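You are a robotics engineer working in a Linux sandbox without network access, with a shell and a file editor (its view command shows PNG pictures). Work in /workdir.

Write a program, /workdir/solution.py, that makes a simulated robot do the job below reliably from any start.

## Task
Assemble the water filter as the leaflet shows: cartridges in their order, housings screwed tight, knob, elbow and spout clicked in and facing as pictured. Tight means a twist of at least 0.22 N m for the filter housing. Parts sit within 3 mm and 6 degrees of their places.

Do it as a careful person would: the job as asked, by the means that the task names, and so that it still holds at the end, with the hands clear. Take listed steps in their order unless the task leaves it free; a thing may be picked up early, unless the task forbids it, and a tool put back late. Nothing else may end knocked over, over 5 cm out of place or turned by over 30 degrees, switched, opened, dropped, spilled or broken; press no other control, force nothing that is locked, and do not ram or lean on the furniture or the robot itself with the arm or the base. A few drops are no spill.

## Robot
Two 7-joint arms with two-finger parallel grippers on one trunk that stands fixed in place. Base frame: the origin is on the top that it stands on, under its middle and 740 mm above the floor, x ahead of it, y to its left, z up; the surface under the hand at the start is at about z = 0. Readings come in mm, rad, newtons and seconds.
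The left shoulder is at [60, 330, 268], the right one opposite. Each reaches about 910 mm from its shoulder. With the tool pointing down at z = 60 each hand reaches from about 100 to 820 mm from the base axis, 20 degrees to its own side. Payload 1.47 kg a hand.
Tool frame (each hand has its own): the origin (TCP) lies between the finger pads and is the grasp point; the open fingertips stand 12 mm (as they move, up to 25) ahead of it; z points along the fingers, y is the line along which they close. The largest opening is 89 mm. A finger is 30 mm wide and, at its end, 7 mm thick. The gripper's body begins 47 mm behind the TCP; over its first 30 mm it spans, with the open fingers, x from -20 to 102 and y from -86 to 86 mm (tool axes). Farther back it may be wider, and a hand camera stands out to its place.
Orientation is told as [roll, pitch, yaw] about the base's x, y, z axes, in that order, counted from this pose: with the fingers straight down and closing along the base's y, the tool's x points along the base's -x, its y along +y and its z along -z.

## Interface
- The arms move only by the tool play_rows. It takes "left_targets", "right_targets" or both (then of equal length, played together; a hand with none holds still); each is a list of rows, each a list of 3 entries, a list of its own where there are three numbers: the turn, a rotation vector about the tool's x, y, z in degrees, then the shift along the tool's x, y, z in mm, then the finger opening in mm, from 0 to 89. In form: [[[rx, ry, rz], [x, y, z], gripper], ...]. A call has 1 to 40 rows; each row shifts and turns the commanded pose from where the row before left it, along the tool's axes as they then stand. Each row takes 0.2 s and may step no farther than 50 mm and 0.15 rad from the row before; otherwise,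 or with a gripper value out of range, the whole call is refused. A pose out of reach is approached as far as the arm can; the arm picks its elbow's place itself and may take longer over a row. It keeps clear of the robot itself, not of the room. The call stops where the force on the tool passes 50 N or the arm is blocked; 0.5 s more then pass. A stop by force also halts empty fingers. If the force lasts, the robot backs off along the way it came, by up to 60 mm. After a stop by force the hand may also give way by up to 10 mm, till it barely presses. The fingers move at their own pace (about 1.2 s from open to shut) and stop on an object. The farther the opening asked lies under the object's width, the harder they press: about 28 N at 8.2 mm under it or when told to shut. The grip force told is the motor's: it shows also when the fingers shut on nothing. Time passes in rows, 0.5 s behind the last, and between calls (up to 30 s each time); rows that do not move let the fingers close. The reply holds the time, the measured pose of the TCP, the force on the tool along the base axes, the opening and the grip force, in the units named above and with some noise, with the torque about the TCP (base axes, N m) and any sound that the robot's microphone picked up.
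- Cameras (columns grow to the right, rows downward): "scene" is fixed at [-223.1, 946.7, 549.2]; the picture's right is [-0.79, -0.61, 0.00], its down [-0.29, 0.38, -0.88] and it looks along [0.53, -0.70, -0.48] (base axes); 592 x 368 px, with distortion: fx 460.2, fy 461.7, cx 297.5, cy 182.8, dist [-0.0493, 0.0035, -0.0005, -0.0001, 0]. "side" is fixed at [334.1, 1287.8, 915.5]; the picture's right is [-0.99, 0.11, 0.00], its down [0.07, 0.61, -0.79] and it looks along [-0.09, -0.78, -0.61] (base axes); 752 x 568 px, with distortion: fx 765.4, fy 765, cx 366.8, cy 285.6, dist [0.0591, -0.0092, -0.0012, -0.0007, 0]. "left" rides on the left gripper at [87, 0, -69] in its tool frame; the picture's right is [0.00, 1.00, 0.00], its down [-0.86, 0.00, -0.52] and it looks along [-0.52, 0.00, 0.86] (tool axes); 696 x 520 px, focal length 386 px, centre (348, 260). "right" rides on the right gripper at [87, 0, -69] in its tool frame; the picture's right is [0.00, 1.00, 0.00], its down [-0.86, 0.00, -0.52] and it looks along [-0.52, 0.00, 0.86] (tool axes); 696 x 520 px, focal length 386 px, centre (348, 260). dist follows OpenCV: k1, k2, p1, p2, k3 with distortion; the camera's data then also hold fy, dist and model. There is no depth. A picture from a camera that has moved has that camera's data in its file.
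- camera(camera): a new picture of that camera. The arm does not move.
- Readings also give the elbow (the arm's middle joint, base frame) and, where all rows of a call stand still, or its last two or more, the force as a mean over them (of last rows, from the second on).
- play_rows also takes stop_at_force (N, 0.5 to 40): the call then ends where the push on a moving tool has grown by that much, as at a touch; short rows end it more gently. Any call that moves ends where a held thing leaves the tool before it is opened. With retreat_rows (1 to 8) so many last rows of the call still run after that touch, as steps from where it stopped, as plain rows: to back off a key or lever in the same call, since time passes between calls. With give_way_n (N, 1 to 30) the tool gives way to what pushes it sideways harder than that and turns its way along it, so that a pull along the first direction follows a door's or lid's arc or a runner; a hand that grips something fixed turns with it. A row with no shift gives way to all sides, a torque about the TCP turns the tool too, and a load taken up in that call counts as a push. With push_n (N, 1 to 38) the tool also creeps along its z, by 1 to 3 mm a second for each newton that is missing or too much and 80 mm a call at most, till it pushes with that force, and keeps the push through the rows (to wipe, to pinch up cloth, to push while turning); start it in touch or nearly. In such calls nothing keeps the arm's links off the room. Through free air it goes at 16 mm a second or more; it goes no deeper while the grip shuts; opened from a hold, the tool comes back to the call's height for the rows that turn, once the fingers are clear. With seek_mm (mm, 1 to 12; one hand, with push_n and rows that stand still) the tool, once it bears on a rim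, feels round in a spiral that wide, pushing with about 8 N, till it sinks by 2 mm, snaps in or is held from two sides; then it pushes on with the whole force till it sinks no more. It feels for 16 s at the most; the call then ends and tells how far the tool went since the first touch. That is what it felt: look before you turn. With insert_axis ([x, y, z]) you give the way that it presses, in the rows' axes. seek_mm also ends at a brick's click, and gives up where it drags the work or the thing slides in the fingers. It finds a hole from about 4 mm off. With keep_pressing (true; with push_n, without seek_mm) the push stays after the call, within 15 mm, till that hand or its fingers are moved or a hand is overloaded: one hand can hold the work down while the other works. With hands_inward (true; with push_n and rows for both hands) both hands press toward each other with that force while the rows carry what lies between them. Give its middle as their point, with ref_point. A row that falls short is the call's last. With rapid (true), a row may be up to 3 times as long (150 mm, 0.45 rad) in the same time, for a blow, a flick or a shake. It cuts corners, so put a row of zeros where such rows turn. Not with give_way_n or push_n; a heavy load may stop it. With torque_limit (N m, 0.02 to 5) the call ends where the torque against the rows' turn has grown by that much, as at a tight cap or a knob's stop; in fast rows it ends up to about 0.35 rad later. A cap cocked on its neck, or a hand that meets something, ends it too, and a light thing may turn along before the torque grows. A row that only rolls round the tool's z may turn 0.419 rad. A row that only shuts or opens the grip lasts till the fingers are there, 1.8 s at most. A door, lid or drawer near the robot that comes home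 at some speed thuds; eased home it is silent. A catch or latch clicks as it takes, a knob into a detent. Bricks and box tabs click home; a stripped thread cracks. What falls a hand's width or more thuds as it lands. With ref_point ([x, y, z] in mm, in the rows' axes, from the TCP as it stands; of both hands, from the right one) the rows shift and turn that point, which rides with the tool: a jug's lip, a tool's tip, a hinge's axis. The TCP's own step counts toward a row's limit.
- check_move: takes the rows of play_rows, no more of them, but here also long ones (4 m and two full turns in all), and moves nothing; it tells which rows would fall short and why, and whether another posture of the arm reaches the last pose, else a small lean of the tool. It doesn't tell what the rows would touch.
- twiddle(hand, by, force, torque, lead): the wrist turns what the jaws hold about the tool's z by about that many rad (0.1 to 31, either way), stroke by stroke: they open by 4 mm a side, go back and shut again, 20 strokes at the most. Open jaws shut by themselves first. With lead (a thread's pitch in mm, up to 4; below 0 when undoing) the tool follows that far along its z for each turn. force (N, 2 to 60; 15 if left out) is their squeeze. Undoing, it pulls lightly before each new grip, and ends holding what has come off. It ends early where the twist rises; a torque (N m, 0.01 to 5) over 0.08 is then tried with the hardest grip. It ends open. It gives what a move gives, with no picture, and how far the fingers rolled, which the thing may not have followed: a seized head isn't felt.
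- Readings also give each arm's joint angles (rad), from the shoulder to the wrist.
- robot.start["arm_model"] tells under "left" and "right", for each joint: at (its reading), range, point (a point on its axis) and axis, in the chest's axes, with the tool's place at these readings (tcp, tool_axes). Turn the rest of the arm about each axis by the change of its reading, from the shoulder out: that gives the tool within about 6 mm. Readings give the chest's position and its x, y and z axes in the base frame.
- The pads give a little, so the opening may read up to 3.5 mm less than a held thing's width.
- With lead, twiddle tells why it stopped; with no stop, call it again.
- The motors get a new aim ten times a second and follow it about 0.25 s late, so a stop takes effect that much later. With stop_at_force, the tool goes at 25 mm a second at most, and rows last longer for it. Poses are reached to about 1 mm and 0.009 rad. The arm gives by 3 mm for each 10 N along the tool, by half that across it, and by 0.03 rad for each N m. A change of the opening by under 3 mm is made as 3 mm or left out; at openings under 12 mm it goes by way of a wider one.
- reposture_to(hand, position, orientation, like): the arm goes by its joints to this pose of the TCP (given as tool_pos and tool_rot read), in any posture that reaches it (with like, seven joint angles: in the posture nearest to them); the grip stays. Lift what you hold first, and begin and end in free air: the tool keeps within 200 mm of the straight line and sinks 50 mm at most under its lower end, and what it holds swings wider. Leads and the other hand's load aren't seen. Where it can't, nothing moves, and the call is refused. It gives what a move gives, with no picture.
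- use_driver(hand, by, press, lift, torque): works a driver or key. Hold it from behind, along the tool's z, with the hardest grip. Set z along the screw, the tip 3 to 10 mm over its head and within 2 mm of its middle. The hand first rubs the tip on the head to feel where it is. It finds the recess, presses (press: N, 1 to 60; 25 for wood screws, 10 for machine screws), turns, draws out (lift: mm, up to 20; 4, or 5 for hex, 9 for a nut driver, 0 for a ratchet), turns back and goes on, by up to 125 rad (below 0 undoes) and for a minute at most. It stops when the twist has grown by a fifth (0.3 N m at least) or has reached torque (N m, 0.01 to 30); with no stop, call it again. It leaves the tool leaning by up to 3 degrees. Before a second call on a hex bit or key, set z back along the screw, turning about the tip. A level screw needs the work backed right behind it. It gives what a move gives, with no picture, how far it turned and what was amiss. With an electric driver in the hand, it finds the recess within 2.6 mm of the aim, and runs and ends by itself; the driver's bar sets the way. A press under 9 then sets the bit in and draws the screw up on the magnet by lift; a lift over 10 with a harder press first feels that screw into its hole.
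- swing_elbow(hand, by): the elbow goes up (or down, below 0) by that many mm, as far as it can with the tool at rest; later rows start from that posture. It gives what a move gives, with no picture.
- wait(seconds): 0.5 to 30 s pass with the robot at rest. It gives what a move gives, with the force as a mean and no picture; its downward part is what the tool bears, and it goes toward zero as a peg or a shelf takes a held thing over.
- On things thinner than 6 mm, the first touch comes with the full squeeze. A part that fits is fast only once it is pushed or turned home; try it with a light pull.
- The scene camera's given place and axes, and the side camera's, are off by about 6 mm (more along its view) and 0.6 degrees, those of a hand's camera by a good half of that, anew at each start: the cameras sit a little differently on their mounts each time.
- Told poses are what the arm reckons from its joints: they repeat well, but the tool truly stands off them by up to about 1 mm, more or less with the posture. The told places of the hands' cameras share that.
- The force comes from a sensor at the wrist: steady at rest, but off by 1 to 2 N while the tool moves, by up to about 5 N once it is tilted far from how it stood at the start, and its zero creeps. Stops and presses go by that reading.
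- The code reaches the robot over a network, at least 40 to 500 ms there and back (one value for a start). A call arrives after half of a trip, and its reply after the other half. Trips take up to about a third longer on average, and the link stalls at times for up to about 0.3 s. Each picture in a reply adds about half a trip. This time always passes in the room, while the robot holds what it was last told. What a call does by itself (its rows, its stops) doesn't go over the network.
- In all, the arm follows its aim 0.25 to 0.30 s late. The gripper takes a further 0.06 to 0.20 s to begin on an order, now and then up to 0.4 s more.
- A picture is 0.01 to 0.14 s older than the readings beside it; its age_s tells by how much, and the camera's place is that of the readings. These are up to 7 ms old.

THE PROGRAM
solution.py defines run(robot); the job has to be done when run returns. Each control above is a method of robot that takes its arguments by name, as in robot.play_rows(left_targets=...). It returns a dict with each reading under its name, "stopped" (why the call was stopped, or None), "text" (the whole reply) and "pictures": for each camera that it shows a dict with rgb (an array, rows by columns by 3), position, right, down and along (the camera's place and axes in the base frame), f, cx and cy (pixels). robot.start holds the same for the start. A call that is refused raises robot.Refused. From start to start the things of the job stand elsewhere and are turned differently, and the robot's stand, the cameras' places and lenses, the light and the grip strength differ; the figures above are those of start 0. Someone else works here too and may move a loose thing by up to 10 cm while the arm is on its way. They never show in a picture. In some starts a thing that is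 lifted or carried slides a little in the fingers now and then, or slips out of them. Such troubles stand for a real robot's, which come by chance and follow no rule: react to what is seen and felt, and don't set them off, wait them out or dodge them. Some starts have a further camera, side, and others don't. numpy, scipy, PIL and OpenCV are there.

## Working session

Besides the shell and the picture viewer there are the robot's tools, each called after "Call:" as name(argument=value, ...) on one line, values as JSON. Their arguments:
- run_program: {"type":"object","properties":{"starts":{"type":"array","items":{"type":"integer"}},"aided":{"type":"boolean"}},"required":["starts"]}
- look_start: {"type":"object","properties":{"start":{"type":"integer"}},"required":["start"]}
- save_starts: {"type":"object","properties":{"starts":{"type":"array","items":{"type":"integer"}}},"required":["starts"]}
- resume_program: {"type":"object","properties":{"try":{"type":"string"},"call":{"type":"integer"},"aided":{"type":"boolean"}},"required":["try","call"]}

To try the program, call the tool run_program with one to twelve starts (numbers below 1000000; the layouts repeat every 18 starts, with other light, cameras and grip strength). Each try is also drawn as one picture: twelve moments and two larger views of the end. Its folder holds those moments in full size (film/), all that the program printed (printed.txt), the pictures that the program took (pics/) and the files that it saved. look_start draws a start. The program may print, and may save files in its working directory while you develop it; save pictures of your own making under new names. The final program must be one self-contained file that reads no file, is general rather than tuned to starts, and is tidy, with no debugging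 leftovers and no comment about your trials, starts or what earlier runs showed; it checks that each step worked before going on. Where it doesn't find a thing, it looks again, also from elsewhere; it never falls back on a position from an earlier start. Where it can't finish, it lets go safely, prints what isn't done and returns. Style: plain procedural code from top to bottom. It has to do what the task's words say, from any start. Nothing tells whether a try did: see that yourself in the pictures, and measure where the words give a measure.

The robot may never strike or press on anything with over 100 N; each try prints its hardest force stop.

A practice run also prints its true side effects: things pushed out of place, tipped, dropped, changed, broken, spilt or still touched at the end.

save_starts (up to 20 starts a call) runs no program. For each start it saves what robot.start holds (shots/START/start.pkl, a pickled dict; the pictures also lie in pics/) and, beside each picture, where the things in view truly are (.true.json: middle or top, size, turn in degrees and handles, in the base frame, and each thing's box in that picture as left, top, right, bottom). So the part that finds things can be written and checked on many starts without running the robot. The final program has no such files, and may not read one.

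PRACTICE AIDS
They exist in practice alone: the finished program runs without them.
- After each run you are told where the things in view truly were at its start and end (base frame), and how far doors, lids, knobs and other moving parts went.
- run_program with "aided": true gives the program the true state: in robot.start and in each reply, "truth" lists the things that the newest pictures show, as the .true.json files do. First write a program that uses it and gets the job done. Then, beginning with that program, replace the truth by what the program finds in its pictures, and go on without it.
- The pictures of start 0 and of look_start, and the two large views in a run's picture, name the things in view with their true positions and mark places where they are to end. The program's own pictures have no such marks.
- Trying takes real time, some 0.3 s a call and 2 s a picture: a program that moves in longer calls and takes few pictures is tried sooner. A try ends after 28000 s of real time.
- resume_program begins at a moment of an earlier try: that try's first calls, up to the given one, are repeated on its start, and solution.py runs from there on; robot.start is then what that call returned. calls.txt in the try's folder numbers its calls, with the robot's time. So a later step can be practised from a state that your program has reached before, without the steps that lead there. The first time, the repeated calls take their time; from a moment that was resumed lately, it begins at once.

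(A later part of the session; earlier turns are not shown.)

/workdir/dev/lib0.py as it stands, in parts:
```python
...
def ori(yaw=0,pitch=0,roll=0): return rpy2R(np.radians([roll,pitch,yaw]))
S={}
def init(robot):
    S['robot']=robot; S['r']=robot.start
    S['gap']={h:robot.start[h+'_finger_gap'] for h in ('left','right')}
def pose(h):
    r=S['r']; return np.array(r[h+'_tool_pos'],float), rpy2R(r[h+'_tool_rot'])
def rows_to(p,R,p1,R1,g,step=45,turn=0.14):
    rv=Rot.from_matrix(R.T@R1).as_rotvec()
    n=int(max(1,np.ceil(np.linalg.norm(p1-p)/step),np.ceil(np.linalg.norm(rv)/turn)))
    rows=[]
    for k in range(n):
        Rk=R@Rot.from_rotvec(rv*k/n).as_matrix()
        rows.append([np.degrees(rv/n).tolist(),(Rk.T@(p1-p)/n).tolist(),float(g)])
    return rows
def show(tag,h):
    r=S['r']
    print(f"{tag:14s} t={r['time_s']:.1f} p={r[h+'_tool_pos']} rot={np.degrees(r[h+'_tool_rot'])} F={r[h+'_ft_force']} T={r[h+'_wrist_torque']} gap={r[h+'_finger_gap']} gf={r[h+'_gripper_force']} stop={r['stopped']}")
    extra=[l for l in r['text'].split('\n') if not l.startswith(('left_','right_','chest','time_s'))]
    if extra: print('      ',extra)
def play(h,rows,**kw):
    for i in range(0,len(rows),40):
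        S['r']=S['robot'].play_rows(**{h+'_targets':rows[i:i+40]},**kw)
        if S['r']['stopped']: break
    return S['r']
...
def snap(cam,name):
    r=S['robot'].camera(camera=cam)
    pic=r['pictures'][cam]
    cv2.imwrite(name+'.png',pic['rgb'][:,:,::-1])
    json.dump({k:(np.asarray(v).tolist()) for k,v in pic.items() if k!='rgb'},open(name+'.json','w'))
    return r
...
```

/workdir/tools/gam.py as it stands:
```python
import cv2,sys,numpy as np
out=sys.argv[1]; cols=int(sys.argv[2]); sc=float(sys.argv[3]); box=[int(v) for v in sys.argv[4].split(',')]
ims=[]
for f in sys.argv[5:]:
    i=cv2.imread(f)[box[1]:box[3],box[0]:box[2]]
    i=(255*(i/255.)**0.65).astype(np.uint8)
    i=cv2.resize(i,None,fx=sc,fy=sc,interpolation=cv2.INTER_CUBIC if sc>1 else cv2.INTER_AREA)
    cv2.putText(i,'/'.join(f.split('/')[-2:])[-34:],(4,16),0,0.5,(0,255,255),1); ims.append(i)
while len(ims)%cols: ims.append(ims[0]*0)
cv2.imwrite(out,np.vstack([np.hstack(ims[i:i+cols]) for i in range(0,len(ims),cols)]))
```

View /workdir/view/a.png

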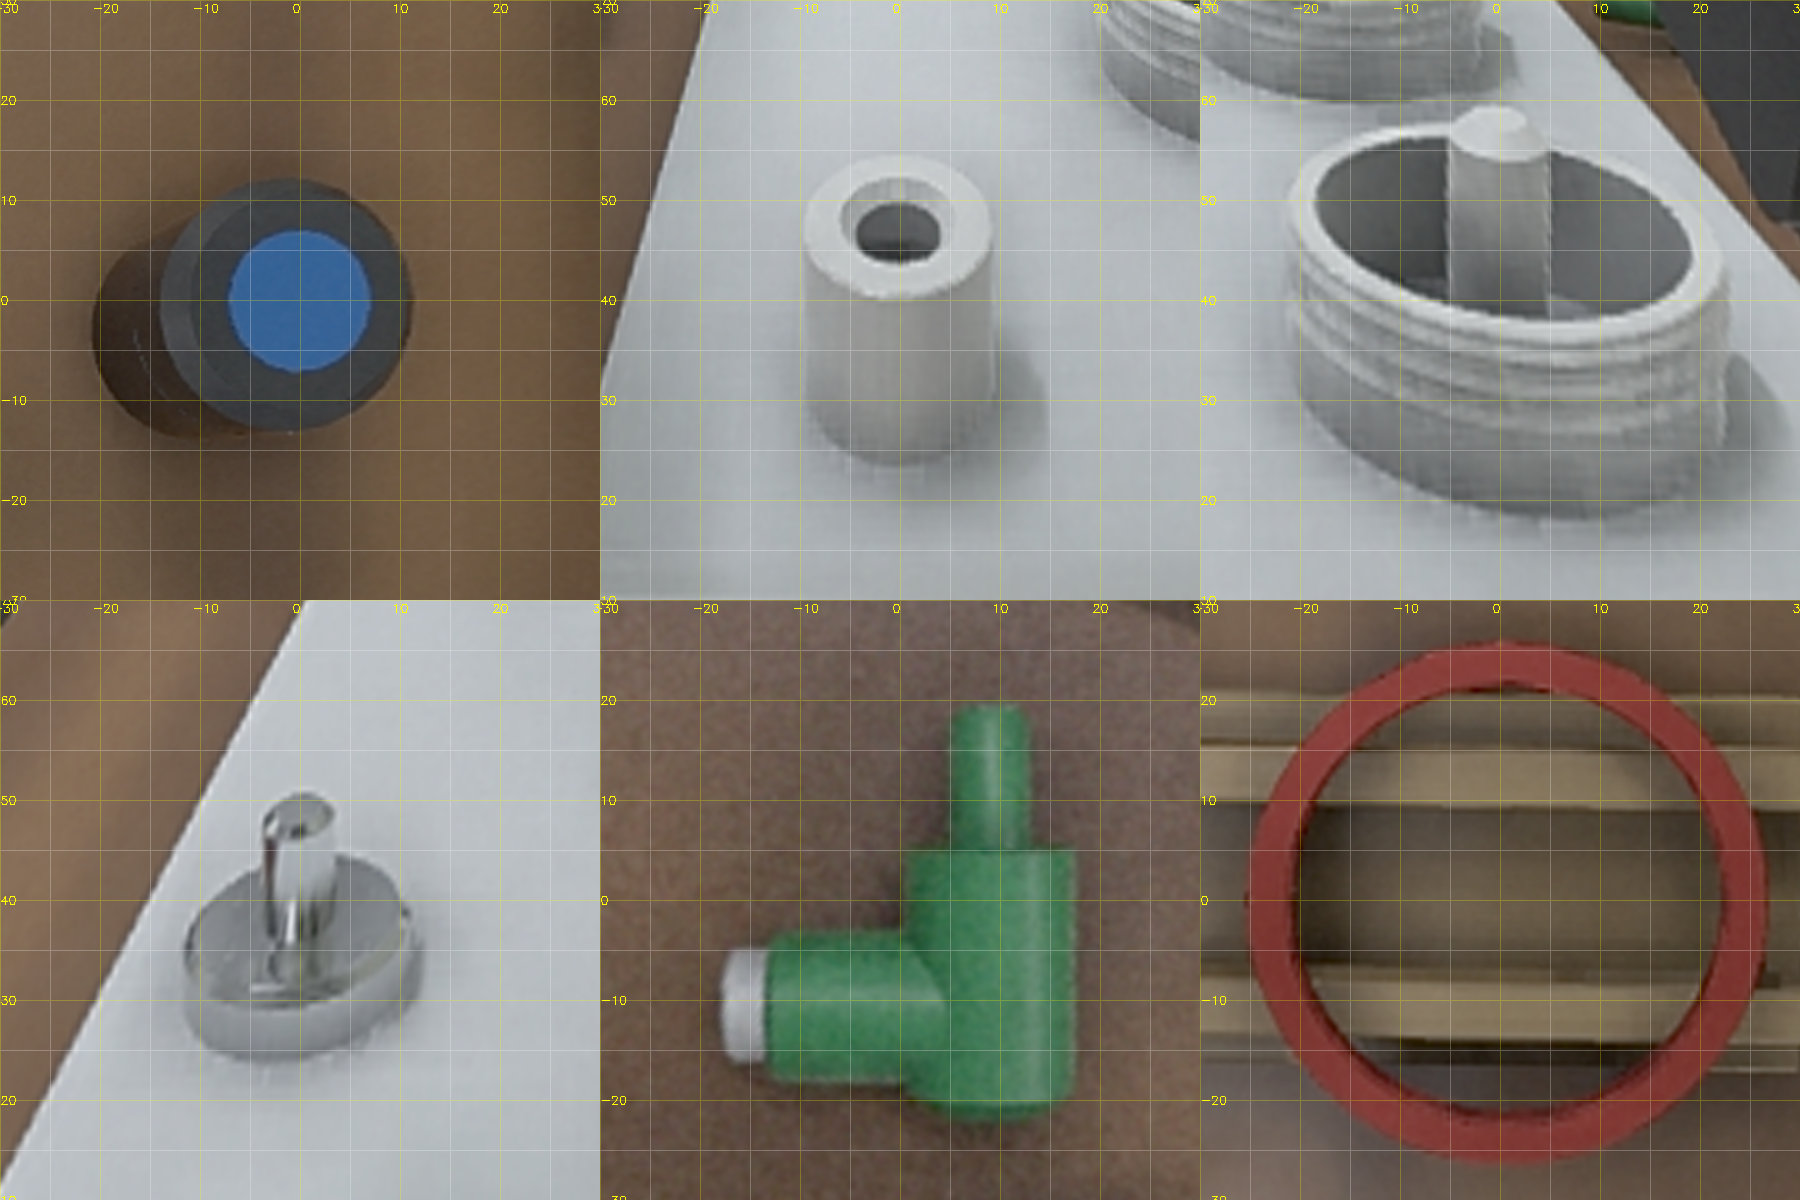

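View /workdir/view/b.png

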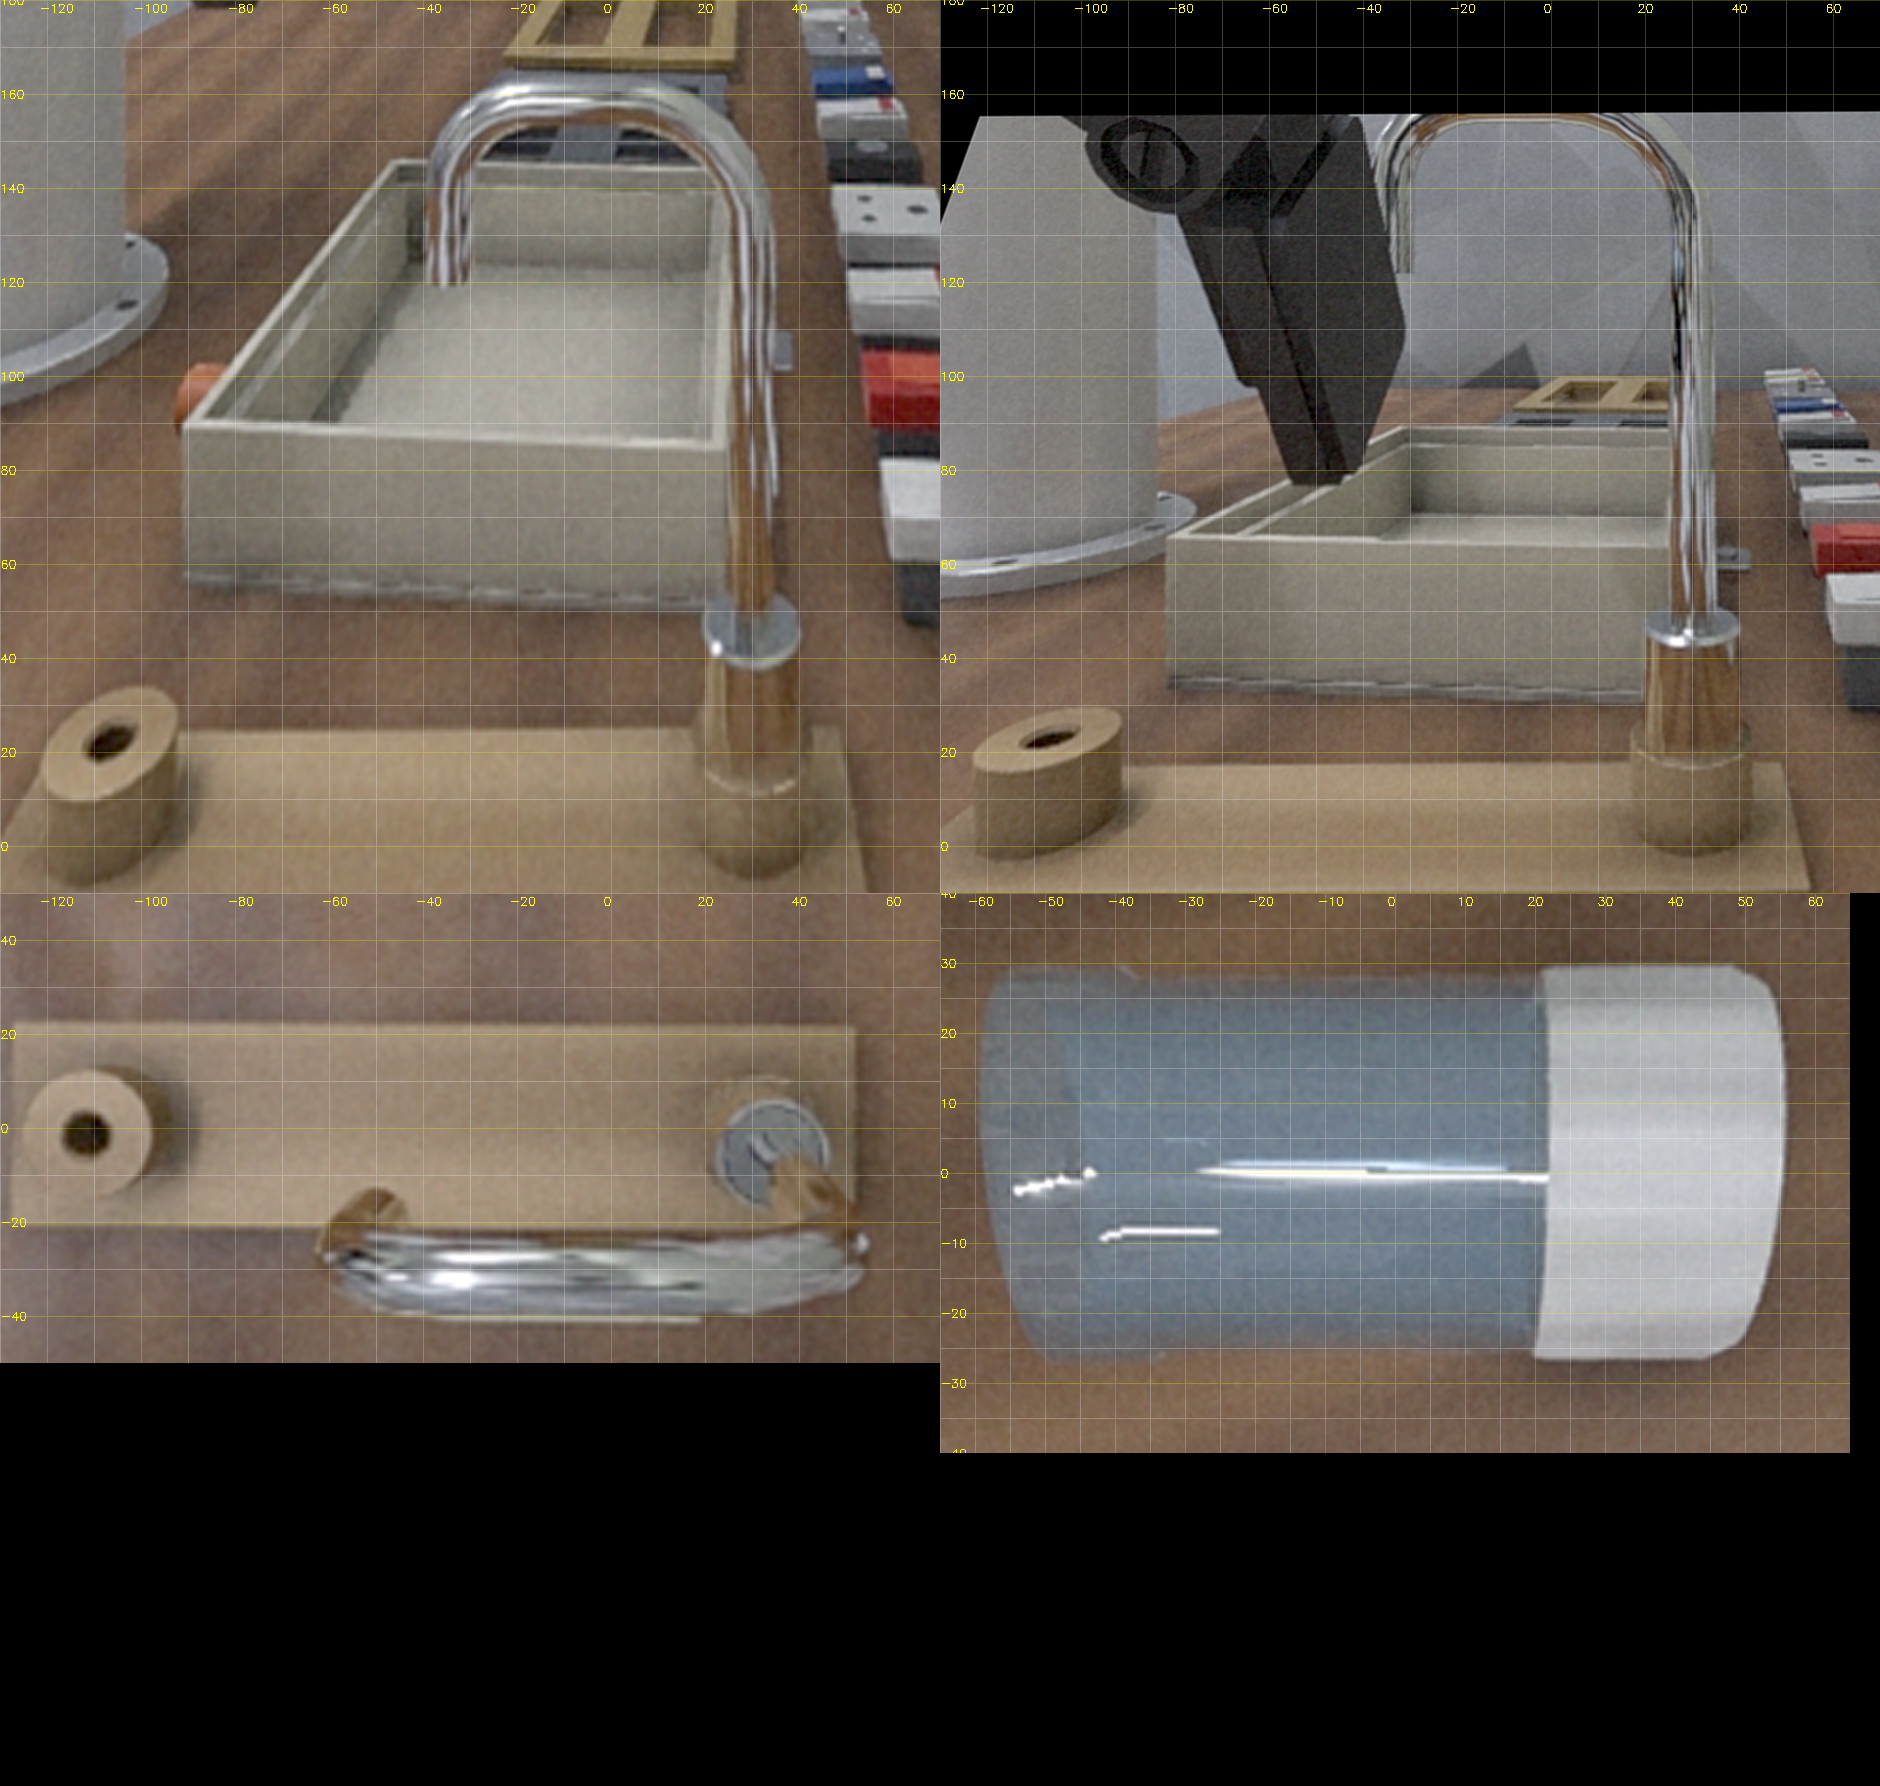

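```bash
cd /workdir; cat >> dev/lib0.py <<'E'
def still(h,n=2): return [[[0,0,0],[0,0,0],min(89,S['gap'][h])]]*n
def near(h,p,R=None,step=45,tag='at',**kw):
    q,Q=pose(h)
    if R is None: R=Q
    play(h,rows_to(q,Q,np.array(p,float),R,S['gap'][h],step)+([] if kw else still(h)),**kw); show(tag,h)
def hop(h,p,R,z=250):
    q,Q=pose(h)
    if q[2]<z-5: near(h,[q[0],q[1],z])
    near(h,[p[0],p[1],max(z,p[2])],R)
    if p[2]<z: near(h,p,R)
def grip(h,g):
    S['gap'][h]=g; play(h,still(h,1)); show(f'grip {g}',h)
def pic(h,name):
    r=snap(h,name)
    json.dump({k:S['r'][k] for k in (h+'_tool_pos',h+'_tool_rot',h+'_joint angles',h+'_finger_gap')},open(name+'.pose','w'))
    return r
def truth(r,name):
    for t in r.get('truth',[]):
        if name in t['name']: print('      TRUTH',t)
def wait(h,s=0.6,tag='wait'):
    S['r']=S['robot'].wait(seconds=s); show(tag,h)
E
sed -i "s/not l.startswith(('left_','right_','chest','time_s'))/not l.startswith(('left_','right_','chest','time_s','left joints allow','right joints allow'))/" dev/lib0.py
cat > dev/e3.py <<'E'
def run(robot):
    init(robot); h='left'
    near('right',[380,-250,320])
    p,R=pose(h)
    for tg,Rt in [([300,560,250],ori(-90)),([400,400,300],ori(-30,20)),([300,560,200],ori(-60,-10)),([330,540,100],ori(-90))]:
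        tg=np.array(tg,float); play(h,rows_to(p,R,tg,Rt,89)); show('dead',h); p,R=tg,Rt
    wait(h); wait(h); pic(h,'s0'); wait(h); pic(h,'s1')
    for g in (89,70,52,40,30,17,8,0):
        grip(h,g); pic(h,f'g{g}')
        near(h,[330,540,32],ori(-90))
        near(h,[330,540,5],ori(-90),step=2,tag='touch',stop_at_force=2)
        wait(h)
        near(h,[330,540,45],ori(-90))
    grip(h,68)
    hop(h,[253.4,472.8,60],ori(-3),100); pic(h,'r0')
    near(h,[253.4,472.8,31],ori(-3)); pic(h,'r1')
    for g in (56,52,49):
        grip(h,g); wait(h); pic(h,f'r_{g}')
    near(h,[253.4,472.8,90],ori(-3)); truth(pic(h,'r2'),'ring')
    grip(h,45); truth(pic(h,'r3'),'ring')
    grip(h,40); truth(pic(h,'r4'),'ring')
    near(h,[265.55,294.64,75],ori(-3)); truth(pic(h,'r5'),'ring')
E
cat dev/lib0.py dev/e3.py > solution.py
```

```text
(no output)
```

Call:
run_program(starts=[0], aided=true)

```text
start 0: the program ran to its end; ended at 108 s after 82 calls; force stops 0; side effects: none; picture: runs/004_start0/film.png
truly, at the start (base frame, mm): filter base middle [245.0, 195.0, 29.0], turned -90.0 degrees; sealing ring middle [87.0, 475.0, 13.0], turned 89.0 degrees; sediment cartridge middle [324.0, 412.0, 43.0], turned 39.0 degrees; cartridge cap middle [412.0, 353.0, 6.0], turned 79.0 degrees; sealing ring middle [170.0, 474.0, 13.0], turned 89.0 degrees; carbon cartridge middle [420.0, 601.0, 43.0], turned -13.0 degrees; cartridge cap middle [135.0, 229.0, 6.0], turned -2.0 degrees; sealing ring middle [253.0, 473.0, 13.0], turned 89.0 degrees; mineral cartridge middle [16.0, 472.0, 43.0], turned 65.0 degrees; cartridge cap middle [387.0, 287.0, 6.0], turned -178.0 degrees; drip cup middle [366.0, 12.0, 10.0], turned 165.0 degrees; filter housing middle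 [416.0, 147.0, 26.0], turned 124.0 degrees; filter housing middle [488.0, -121.0, 26.0], turned -112.0 degrees; filter housing middle [71.0, -108.0, 26.0], turned -42.0 degrees; filter spout middle [327.0, -146.0, 88.0], turned -94.0 degrees; inlet elbow middle [353.0, 134.0, 8.0], turned 112.0 degrees
truly, at the end (base frame, mm): filter base middle [245.0, 194.0, 29.0], turned -90.0 degrees; sealing ring middle [87.0, 475.0, 13.0], turned 89.0 degrees; sediment cartridge middle [324.0, 412.0, 43.0], turned 39.0 degrees; cartridge cap middle [412.0, 353.0, 6.0], turned 79.0 degrees; sealing ring middle [170.0, 474.0, 13.0], turned 89.0 degrees; carbon cartridge middle [420.0, 601.0, 43.0], turned -13.0 degrees; cartridge cap middle [135.0, 229.0, 6.0], turned -2.0 degrees; sealing ring middle [251.0, 464.0, 13.0], turned 77.0 degrees; mineral cartridge middle [16.0, 472.0, 43.0], turned 65.0 degrees; cartridge cap middle [387.0, 287.0, 6.0], turned -178.0 degrees; drip cup middle [366.0, 12.0, 10.0], turned 165.0 degrees; filter housing middle [416.0, 147.0, 26.0], turned 124.0 degrees; filter housing middle [488.0, -121.0, 26.0], turned -112.0 degrees; filter housing middle [71.0, -108.0, 26.0], turned -42.0 degrees; filter spout middle [327.0, -146.0, 88.0], turned -94.0 degrees; inlet elbow middle [353.0, 134.0, 8.0], turned 112.0 degrees
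02, -0.05, 0.0] gap=48.4 gf=0.5 stop=None
wait           t=99.8 p=[253.5, 472.8, 31.7] rot=[-0.11  0.   -2.81] F=[-0.4, 0.2, 0.1] T=[-0.02, -0.06, 0.0] gap=48.4 gf=0.8 stop=None
at             t=101.8 p=[253.5, 472.9, 89.8] rot=[ 0.23 -0.17 -3.27] F=[-0.4, 0.0, -0.1] T=[0.01, -0.07, 0.0] gap=48.4 gf=0.1 stop=None
      TRUTH {'name': 'sealing ring', 'centre': [87.0, 475.0, 13.0], 'size': [52.0, 52.0, 4.0], 'yaw': 89.0, 'tilt': 0, 'foot_top_z': [11.0, 16.0]}
      TRUTH {'name': 'sealing ring', 'centre': [170.0, 474.0, 13.0], 'size': [52.0, 52.0, 4.0], 'yaw': 89.0, 'tilt': 0, 'foot_top_z': [11.0, 16.0]}
      TRUTH {'name': 'sealing ring', 'centre': [251.0, 464.0, 13.0], 'size': [52.0, 52.0, 4.0], 'yaw': 77.0, 'tilt': 0, 'foot_top_z': [11.0, 16.0]}
grip 45        t=103.6 p=[253.6, 472.9, 89.7] rot=[ 0.23 -0.17 -3.27] F=[-0.5, 0.0, -0.2] T=[0.0, -0.07, 0.01] gap=45.2 gf=0.1 stop=None
      TRUTH {'name': 'sealing ring', 'centre': [87.0, 475.0, 13.0], 'size': [52.0, 52.0, 4.0], 'yaw': 89.0, 'tilt': 0, 'foot_top_z': [11.0, 16.0]}
      TRUTH {'name': 'sealing ring', 'centre': [170.0, 474.0, 13.0], 'size': [52.0, 52.0, 4.0], 'yaw': 89.0, 'tilt': 0, 'foot_top_z': [11.0, 16.0]}
      TRUTH {'name': 'sealing ring', 'centre': [251.0, 464.0, 13.0], 'size': [52.0, 52.0, 4.0], 'yaw': 77.0, 'tilt': 0, 'foot_top_z': [11.0, 16.0]}
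grip 40        t=105.2 p=[253.6, 472.9, 89.7] rot=[ 0.23 -0.17 -3.27] F=[-0.4, 0.0, -0.1] T=[0.01, -0.06, 0.0] gap=40.4 gf=0.1 stop=None
      TRUTH {'name': 'sealing ring', 'centre': [87.0, 475.0, 13.0], 'size': [52.0, 52.0, 4.0], 'yaw': 89.0, 'tilt': 0, 'foot_top_z': [11.0, 16.0]}
      TRUTH {'name': 'sealing ring', 'centre': [170.0, 474.0, 13.0], 'size': [52.0, 52.0, 4.0], 'yaw': 89.0, 'tilt': 0, 'foot_top_z': [11.0, 16.0]}
      TRUTH {'name': 'sealing ring', 'centre': [251.0, 464.0, 13.0], 'size': [52.0, 52.0, 4.0], 'yaw': 77.0, 'tilt': 0, 'foot_top_z': [11.0, 16.0]}
at             t=107.6 p=[265.8, 295.0, 75.3] rot=[ 0.11  0.   -3.21] F=[-0.4, -0.1, -0.1] T=[0.01, -0.06, 0.01] gap=40.0 gf=0.0 stop=None
      TRUTH {'name': 'sealing ring', 'centre': [87.0, 475.0, 13.0], 'size': [52.0, 52.0, 4.0], 'yaw': 89.0, 'tilt': 0, 'foot_top_z': [11.0, 16.0]}
      TRUTH {'name': 'sealing ring', 'centre': [170.0, 474.0, 13.0], 'size': [52.0, 52.0, 4.0], 'yaw': 89.0, 'tilt': 0, 'foot_top_z': [11.0, 16.0]}
      TRUTH {'name': 'sealing ring', 'centre': [251.0, 464.0, 13.0], 'size': [52.0, 52.0, 4.0], 'yaw': 77.0, 'tilt': 0, 'foot_top_z': [11.0, 16.0]}
```

```bash
cd /workdir; d=$(ls -d runs/* | tail -1); cut -c1-200 $d/printed.txt; python3 tools/gam.py view/a.png 3 1.3 120,230,576,520 $d/{r0,r1,r_56,r_52,r_49,r2,r3,r4,r5}.png
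```

```text
at             t=2.5 p=[379.7, -250.1, 319.2] rot=[0. 0. 0.] F=[-0.2, 0.5, -0.3] T=[-0.07, -0.03, 0.0] gap=88.8 gf=0.1 stop=None
dead           t=5.7 p=[300.3, 559.5, 250.5] rot=[  0.11  -0.11 -90.01] F=[0.0, 0.0, -0.2] T=[0.0, 0.0, 0.01] gap=88.8 gf=0.0 stop=None
dead           t=8.1 p=[399.6, 399.8, 300.9] rot=[  0.11  20.   -30.19] F=[0.0, -0.2, 0.2] T=[0.01, -0.01, 0.0] gap=88.8 gf=0.0 stop=None
dead           t=10.1 p=[299.7, 560.6, 201.2] rot=[ -0.11  -9.91 -59.99] F=[0.1, 0.7, 0.0] T=[-0.08, 0.0, -0.01] gap=88.8 gf=0.2 stop=None
dead           t=11.9 p=[329.6, 540.1, 100.9] rot=[ -0.11   0.11 -90.24] F=[-0.1, 0.0, 0.0] T=[0.0, -0.02, 0.0] gap=88.8 gf=0.0 stop=None
wait           t=13.2 p=[329.5, 540.0, 100.8] rot=[ -0.11   0.11 -90.07] F=[-0.1, 0.0, -0.1] T=[0.01, -0.01, 0.0] gap=88.8 gf=0.1 stop=None
wait           t=14.6 p=[329.5, 540.0, 100.8] rot=[ -0.11   0.11 -90.07] F=[-0.1, 0.0, -0.1] T=[0.0, -0.01, 0.0] gap=88.8 gf=0.1 stop=None
wait           t=16.3 p=[329.5, 540.0, 100.8] rot=[ -0.11   0.11 -90.07] F=[-0.1, 0.0, -0.2] T=[0.01, -0.02, 0.0] gap=88.8 gf=0.0 stop=None
grip 89        t=17.7 p=[329.5, 540.0, 100.8] rot=[ -0.11   0.11 -90.07] F=[-0.1, 0.0, -0.2] T=[0.01, -0.02, 0.0] gap=88.8 gf=0.1 stop=None
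at             t=19.6 p=[330.3, 539.6, 32.1] rot=[ -0.11   0.   -90.07] F=[-0.2, 0.1, -0.1] T=[-0.02, -0.03, 0.0] gap=88.8 gf=0.0 stop=None
touch          t=22.9 p=[330.9, 540.0, 12.3] rot=[ -0.11   0.   -90.07] F=[-0.2, 0.1, 0.4] T=[-0.01, -0.03, 0.01] gap=88.8 gf=0.1 stop=stopped in row 12 (left hand): the force on the tool changed by a
       ["stopped in row 12 (left hand): the force on the tool changed by as much as was asked; the commanded pose now lies on the row's line, as far along as the tool got"]
wait           t=24.2 p=[330.9, 540.0, 12.4] rot=[ -0.11   0.11 -90.07] F=[0.0, 0.1, 0.4] T=[-0.01, -0.03, 0.0] gap=88.8 gf=0.2 stop=None
at             t=25.6 p=[328.8, 540.2, 45.5] rot=[  0.29  -0.29 -90.07] F=[-0.5, 0.1, -0.2] T=[-0.02, -0.07, 0.01] gap=88.8 gf=0.1 stop=None
grip 70        t=27.1 p=[328.9, 540.2, 45.4] rot=[  0.17  -0.29 -90.07] F=[-0.4, 0.0, -0.3] T=[-0.01, -0.06, 0.0] gap=70.0 gf=0.0 stop=None
at             t=28.9 p=[330.5, 540.0, 31.7] rot=[  0.     0.11 -90.07] F=[-0.3, 0.0, -0.3] T=[0.0, -0.05, 0.0] gap=70.0 gf=0.0 stop=None
touch          t=31.4 p=[330.8, 540.1, 19.0] rot=[  0.     0.11 -90.07] F=[-0.3, 0.1, 0.0] T=[-0.02, -0.05, 0.0] gap=70.0 gf=0.1 stop=stopped in row 8 (left hand): the force on the tool changed by as 
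       ["stopped in row 8 (left hand): the force on the tool changed by as much as was asked; the commanded pose now lies on the row's line, as far along as the tool got"]
wait           t=32.7 p=[330.9, 540.2, 19.1] rot=[  0.     0.11 -90.07] F=[-0.3, 0.1, -0.1] T=[-0.02, -0.04, 0.0] gap=70.0 gf=0.1 stop=None
at             t=34.1 p=[329.4, 540.0, 44.6] rot=[  0.     0.11 -90.07] F=[-0.2, 0.1, -0.1] T=[-0.01, -0.04, 0.0] gap=70.0 gf=0.0 stop=None
grip 52        t=35.4 p=[329.4, 540.2, 44.7] rot=[  0.     0.11 -89.61] F=[-0.1, -0.1, -0.2] T=[0.01, -0.01, 0.0] gap=52.0 gf=0.1 stop=None
at             t=37.2 p=[330.5, 539.7, 31.9] rot=[  0.29  -0.29 -90.13] F=[-0.3, 0.0, -0.1] T=[-0.01, -0.04, 0.01] gap=52.0 gf=0.1 stop=None
touch          t=39.3 p=[330.7, 539.9, 23.0] rot=[  0.17  -0.29 -90.13] F=[-0.4, 0.4, 0.5] T=[0.0, 0.01, 0.0] gap=52.0 gf=0.3 stop=stopped in row 7 (left hand): the force on the tool changed by as muc
       ["stopped in row 7 (left hand): the force on the tool changed by as much as was asked; the commanded pose now lies on the row's line, as far along as the tool got"]
wait           t=40.6 p=[330.7, 539.8, 22.9] rot=[  0.11  -0.11 -90.13] F=[-0.1, 0.2, -0.1] T=[-0.02, -0.02, 0.0] gap=52.0 gf=0.1 stop=None
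at             t=42.0 p=[328.9, 539.8, 44.8] rot=[  0.11   0.   -90.13] F=[-0.4, -0.1, -0.2] T=[0.01, -0.06, 0.0] gap=52.0 gf=0.1 stop=None
grip 40        t=43.4 p=[328.9, 539.8, 44.7] rot=[  0.11   0.   -90.13] F=[-0.4, -0.1, -0.2] T=[0.01, -0.05, 0.0] gap=40.0 gf=0.1 stop=None
at             t=45.1 p=[330.6, 540.0, 32.5] rot=[  0.11   0.   -90.13] F=[-0.2, -0.1, 0.0] T=[0.02, -0.03, 0.01] gap=40.0 gf=0.0 stop=None
touch          t=47.0 p=[330.7, 540.1, 24.4] rot=[  0.     0.   -90.13] F=[-0.2, 0.1, 0.0] T=[-0.01, -0.03, 0.0] gap=40.0 gf=0.0 stop=stopped in row 6 (left hand): the force on the tool changed by as 
       ["stopped in row 6 (left hand): the force on the tool changed by as much as was asked; the commanded pose now lies on the row's line, as far along as the tool got"]
wait           t=48.5 p=[330.7, 540.2, 24.5] rot=[  0.11   0.   -90.13] F=[-0.2, 0.1, -0.2] T=[-0.02, -0.03, 0.01] gap=40.0 gf=0.1 stop=None
at             t=49.9 p=[330.1, 540.0, 44.8] rot=[ -0.29   0.06 -89.61] F=[-0.3, 0.0, -0.1] T=[0.0, -0.04, 0.0] gap=40.0 gf=0.1 stop=None
grip 30        t=51.0 p=[330.1, 540.0, 44.7] rot=[ -0.29   0.11 -89.67] F=[-0.4, 0.0, -0.1] T=[0.0, -0.06, 0.0] gap=30.0 gf=0.0 stop=None
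at             t=52.8 p=[330.1, 540.2, 32.6] rot=[  0.    -0.34 -90.13] F=[-0.2, 0.1, -0.1] T=[-0.02, -0.03, 0.01] gap=30.0 gf=0.1 stop=None
touch          t=54.7 p=[330.1, 540.4, 25.2] rot=[  0.    -0.34 -90.13] F=[-0.5, -0.1, 0.2] T=[0.0, -0.06, 0.01] gap=30.0 gf=0.1 stop=stopped in row 6 (left hand): the force on the tool changed by as 
       ["stopped in row 6 (left hand): the force on the tool changed by as much as was asked; the commanded pose now lies on the row's line, as far along as the tool got"]
wait           t=56.1 p=[330.1, 540.5, 25.2] rot=[  0.    -0.34 -90.13] F=[-0.6, -0.2, 0.2] T=[0.01, -0.07, 0.01] gap=30.0 gf=0.1 stop=None
at             t=57.4 p=[329.8, 539.7, 45.3] rot=[  0.23   0.29 -89.73] F=[-0.5, -0.1, -0.1] T=[0.01, -0.07, 0.0] gap=30.0 gf=0.1 stop=None
grip 17        t=59.0 p=[329.8, 539.7, 45.2] rot=[  0.23   0.29 -89.73] F=[-0.5, -0.2, -0.2] T=[0.02, -0.07, 0.0] gap=16.8 gf=0.1 stop=None
at             t=60.8 p=[329.7, 539.6, 31.5] rot=[ -0.23   0.   -90.18] F=[-0.4, -0.3, -0.2] T=[0.04, -0.05, 0.01] gap=16.8 gf=0.2 stop=None
touch          t=62.6 p=[329.9, 539.8, 25.4] rot=[ -0.23   0.   -90.18] F=[-0.6, -0.1, 0.5] T=[0.0, -0.06, 0.01] gap=16.8 gf=0.1 stop=stopped in row 5 (left hand): the force on the tool changed by as 
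       ["stopped in row 5 (left hand): the force on the tool changed by as much as was asked; the commanded pose now lies on the row's line, as far along as the tool got"]
wait           t=64.0 p=[329.9, 539.9, 25.4] rot=[ -0.23   0.   -90.18] F=[-0.4, -0.2, 0.4] T=[0.01, -0.05, 0.01] gap=16.8 gf=0.0 stop=None
at             t=65.3 p=[330.0, 539.7, 45.0] rot=[ -0.11   0.11 -90.13] F=[-0.6, 0.1, -0.2] T=[-0.02, -0.09, 0.01] gap=16.8 gf=0.3 stop=None
grip 8         t=66.8 p=[330.1, 539.8, 44.9] rot=[ -0.11   0.11 -90.13] F=[-0.5, 0.0, -0.1] T=[0.0, -0.08, 0.0] gap=8.0 gf=0.1 stop=None
at             t=68.5 p=[330.2, 540.0, 32.2] rot=[ -0.11   0.11 -89.55] F=[-0.3, -0.2, 0.0] T=[0.02, -0.05, 0.0] gap=8.0 gf=0.0 stop=None
touch          t=70.4 p=[330.6, 540.2, 25.4] rot=[ -0.11   0.11 -89.55] F=[-0.2, -0.1, 0.3] T=[0.01, -0.03, 0.01] gap=8.0 gf=0.1 stop=stopped in row 6 (left hand): the force on the tool changed by as 
       ["stopped in row 6 (left hand): the force on the tool changed by as much as was asked; the commanded pose now lies on the row's line, as far along as the tool got"]
wait           t=71.8 p=[330.6, 540.2, 25.4] rot=[  0.     0.11 -89.55] F=[-0.1, -0.2, 0.2] T=[0.01, -0.03, 0.01] gap=8.0 gf=0.0 stop=None
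at             t=73.2 p=[329.1, 540.3, 44.6] rot=[  0.11  -0.17 -90.41] F=[-0.2, -0.1, -0.1] T=[0.01, -0.04, 0.0] gap=8.0 gf=0.1 stop=None
grip 0         t=74.3 p=[329.1, 540.3, 44.4] rot=[  0.11  -0.17 -90.41] F=[-0.3, 0.0, -0.2] T=[0.0, -0.05, 0.0] gap=0.0 gf=22.7 stop=None
at             t=76.1 p=[330.0, 539.7, 32.4] rot=[  0.11  -0.17 -89.9 ] F=[-0.2, 0.0, -0.1] T=[0.0, -0.03, 0.01] gap=0.0 gf=22.5 stop=None
touch          t=78.1 p=[330.5, 539.9, 24.5] rot=[  0.11  -0.17 -89.9 ] F=[-0.5, -0.2, 0.7] T=[-0.01, -0.03, 0.01] gap=0.0 gf=22.4 stop=stopped in row 6 (left hand): the force on the tool changed by a
       ["stopped in row 6 (left hand): the force on the tool changed by as much as was asked; the commanded pose now lies on the row's line, as far along as the tool got"]
wait           t=79.4 p=[330.5, 540.0, 24.5] rot=[  0.11  -0.17 -89.9 ] F=[-0.4, -0.1, 0.4] T=[-0.01, -0.04, 0.01] gap=0.0 gf=22.4 stop=None
at             t=80.8 p=[329.5, 539.5, 45.3] rot=[ -0.17   0.17 -89.9 ] F=[-0.2, 0.1, 0.0] T=[-0.02, -0.03, 0.0] gap=0.0 gf=22.0 stop=None
grip 68        t=82.8 p=[329.5, 539.5, 45.1] rot=[ -0.17   0.17 -89.9 ] F=[-0.3, 0.1, 0.0] T=[-0.01, -0.03, 0.0] gap=68.0 gf=0.1 stop=None
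at             t=84.3 p=[329.5, 539.1, 99.7] rot=[ -0.17   0.17 -89.9 ] F=[-0.4, -0.1, 0.0] T=[0.01, -0.06, 0.01] gap=68.0 gf=0.0 stop=None
at             t=87.7 p=[253.1, 473.7, 99.8] rot=[ 0.11 -0.06 -3.38] F=[-0.2, 0.0, -0.1] T=[0.0, -0.04, 0.01] gap=68.0 gf=0.1 stop=None
at             t=89.1 p=[253.0, 472.2, 59.4] rot=[-0.11  0.11 -2.81] F=[-0.3, 0.0, 0.0] T=[0.01, -0.04, 0.0] gap=68.0 gf=0.1 stop=None
at             t=90.8 p=[253.6, 472.8, 31.8] rot=[-0.11  0.   -2.81] F=[-0.5, 0.2, 0.0] T=[-0.03, -0.07, 0.0] gap=68.0 gf=0.1 stop=None
grip 56        t=92.6 p=[253.5, 472.8, 31.7] rot=[-0.11  0.   -2.81] F=[-0.4, 0.1, 0.1] T=[-0.02, -0.06, 0.0] gap=56.0 gf=0.1 stop=None
wait           t=94.0 p=[253.5, 472.8, 31.7] rot=[-0.11  0.   -2.81] F=[-0.4, 0.2, 0.0] T=[-0.03, -0.06, 0.0] gap=56.0 gf=0.0 stop=None
grip 52        t=95.5 p=[253.5, 472.8, 31.7] rot=[-0.11  0.   -2.81] F=[-0.5, 0.1, 0.0] T=[-0.03, -0.07, 0.0] gap=52.4 gf=0.2 stop=None
wait           t=96.9 p=[253.5, 472.8, 31.7] rot=[-0.11  0.   -2.81] F=[-0.4, 0.1, 0.1] T=[-0.02, -0.06, 0.01] gap=52.4 gf=0.9 stop=None
grip 49        t=98.4 p=[253.6, 472.8, 31.7] rot=[-0.11  0.   -2.81] F=[-0.3, 0.1, 0.2] T=[-0.02, -0.05, 0.0] gap=48.4 gf=0.5 stop=None
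wait           t=99.8 p=[253.5, 472.8, 31.7] rot=[-0.11  0.   -2.81] F=[-0.4, 0.2, 0.1] T=[-0.02, -0.06, 0.0] gap=48.4 gf=0.8 stop=None
at             t=101.8 p=[253.5, 472.9, 89.8] rot=[ 0.23 -0.17 -3.27] F=[-0.4, 0.0, -0.1] T=[0.01, -0.07, 0.0] gap=48.4 gf=0.1 stop=None
      TRUTH {'name': 'sealing ring', 'centre': [87.0, 475.0, 13.0], 'size': [52.0, 52.0, 4.0], 'yaw': 89.0, 'tilt': 0, 'foot_top_z': [11.0, 16.0]}
      TRUTH {'name': 'sealing ring', 'centre': [170.0, 474.0, 13.0], 'size': [52.0, 52.0, 4.0], 'yaw': 89.0, 'tilt': 0, 'foot_top_z': [11.0, 16.0]}
      TRUTH {'name': 'sealing ring', 'centre': [251.0, 464.0, 13.0], 'size': [52.0, 52.0, 4.0], 'yaw': 77.0, 'tilt': 0, 'foot_top_z': [11.0, 16.0]}
grip 45        t=103.6 p=[253.6, 472.9, 89.7] rot=[ 0.23 -0.17 -3.27] F=[-0.5, 0.0, -0.2] T=[0.0, -0.07, 0.01] gap=45.2 gf=0.1 stop=None
      TRUTH {'name': 'sealing ring', 'centre': [87.0, 475.0, 13.0], 'size': [52.0, 52.0, 4.0], 'yaw': 89.0, 'tilt': 0, 'foot_top_z': [11.0, 16.0]}
      TRUTH {'name': 'sealing ring', 'centre': [170.0, 474.0, 13.0], 'size': [52.0, 52.0, 4.0], 'yaw': 89.0, 'tilt': 0, 'foot_top_z': [11.0, 16.0]}
      TRUTH {'name': 'sealing ring', 'centre': [251.0, 464.0, 13.0], 'size': [52.0, 52.0, 4.0], 'yaw': 77.0, 'tilt': 0, 'foot_top_z': [11.0, 16.0]}
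grip 40        t=105.2 p=[253.6, 472.9, 89.7] rot=[ 0.23 -0.17 -3.27] F=[-0.4, 0.0, -0.1] T=[0.01, -0.06, 0.0] gap=40.4 gf=0.1 stop=None
      TRUTH {'name': 'sealing ring', 'centre': [87.0, 475.0, 13.0], 'size': [52.0, 52.0, 4.0], 'yaw': 89.0, 'tilt': 0, 'foot_top_z': [11.0, 16.0]}
      TRUTH {'name': 'sealing ring', 'centre': [170.0, 474.0, 13.0], 'size': [52.0, 52.0, 4.0], 'yaw': 89.0, 'tilt': 0, 'foot_top_z': [11.0, 16.0]}
      TRUTH {'name': 'sealing ring', 'centre': [251.0, 464.0, 13.0], 'size': [52.0, 52.0, 4.0], 'yaw': 77.0, 'tilt': 0, 'foot_top_z': [11.0, 16.0]}
at             t=107.6 p=[265.8, 295.0, 75.3] rot=[ 0.11  0.   -3.21] F=[-0.4, -0.1, -0.1] T=[0.01, -0.06, 0.01] gap=40.0 gf=0.0 stop=None
      TRUTH {'name': 'sealing ring', 'centre': [87.0, 475.0, 13.0], 'size': [52.0, 52.0, 4.0], 'yaw': 89.0, 'tilt': 0, 'foot_top_z': [11.0, 16.0]}
      TRUTH {'name': 'sealing ring', 'centre': [170.0, 474.0, 13.0], 'size': [52.0, 52.0, 4.0], 'yaw': 89.0, 'tilt': 0, 'foot_top_z': [11.0, 16.0]}
      TRUTH {'name': 'sealing ring', 'centre': [251.0, 464.0, 13.0], 'size': [52.0, 52.0, 4.0], 'yaw': 77.0, 'tilt': 0, 'foot_top_z': [11.0, 16.0]}
```

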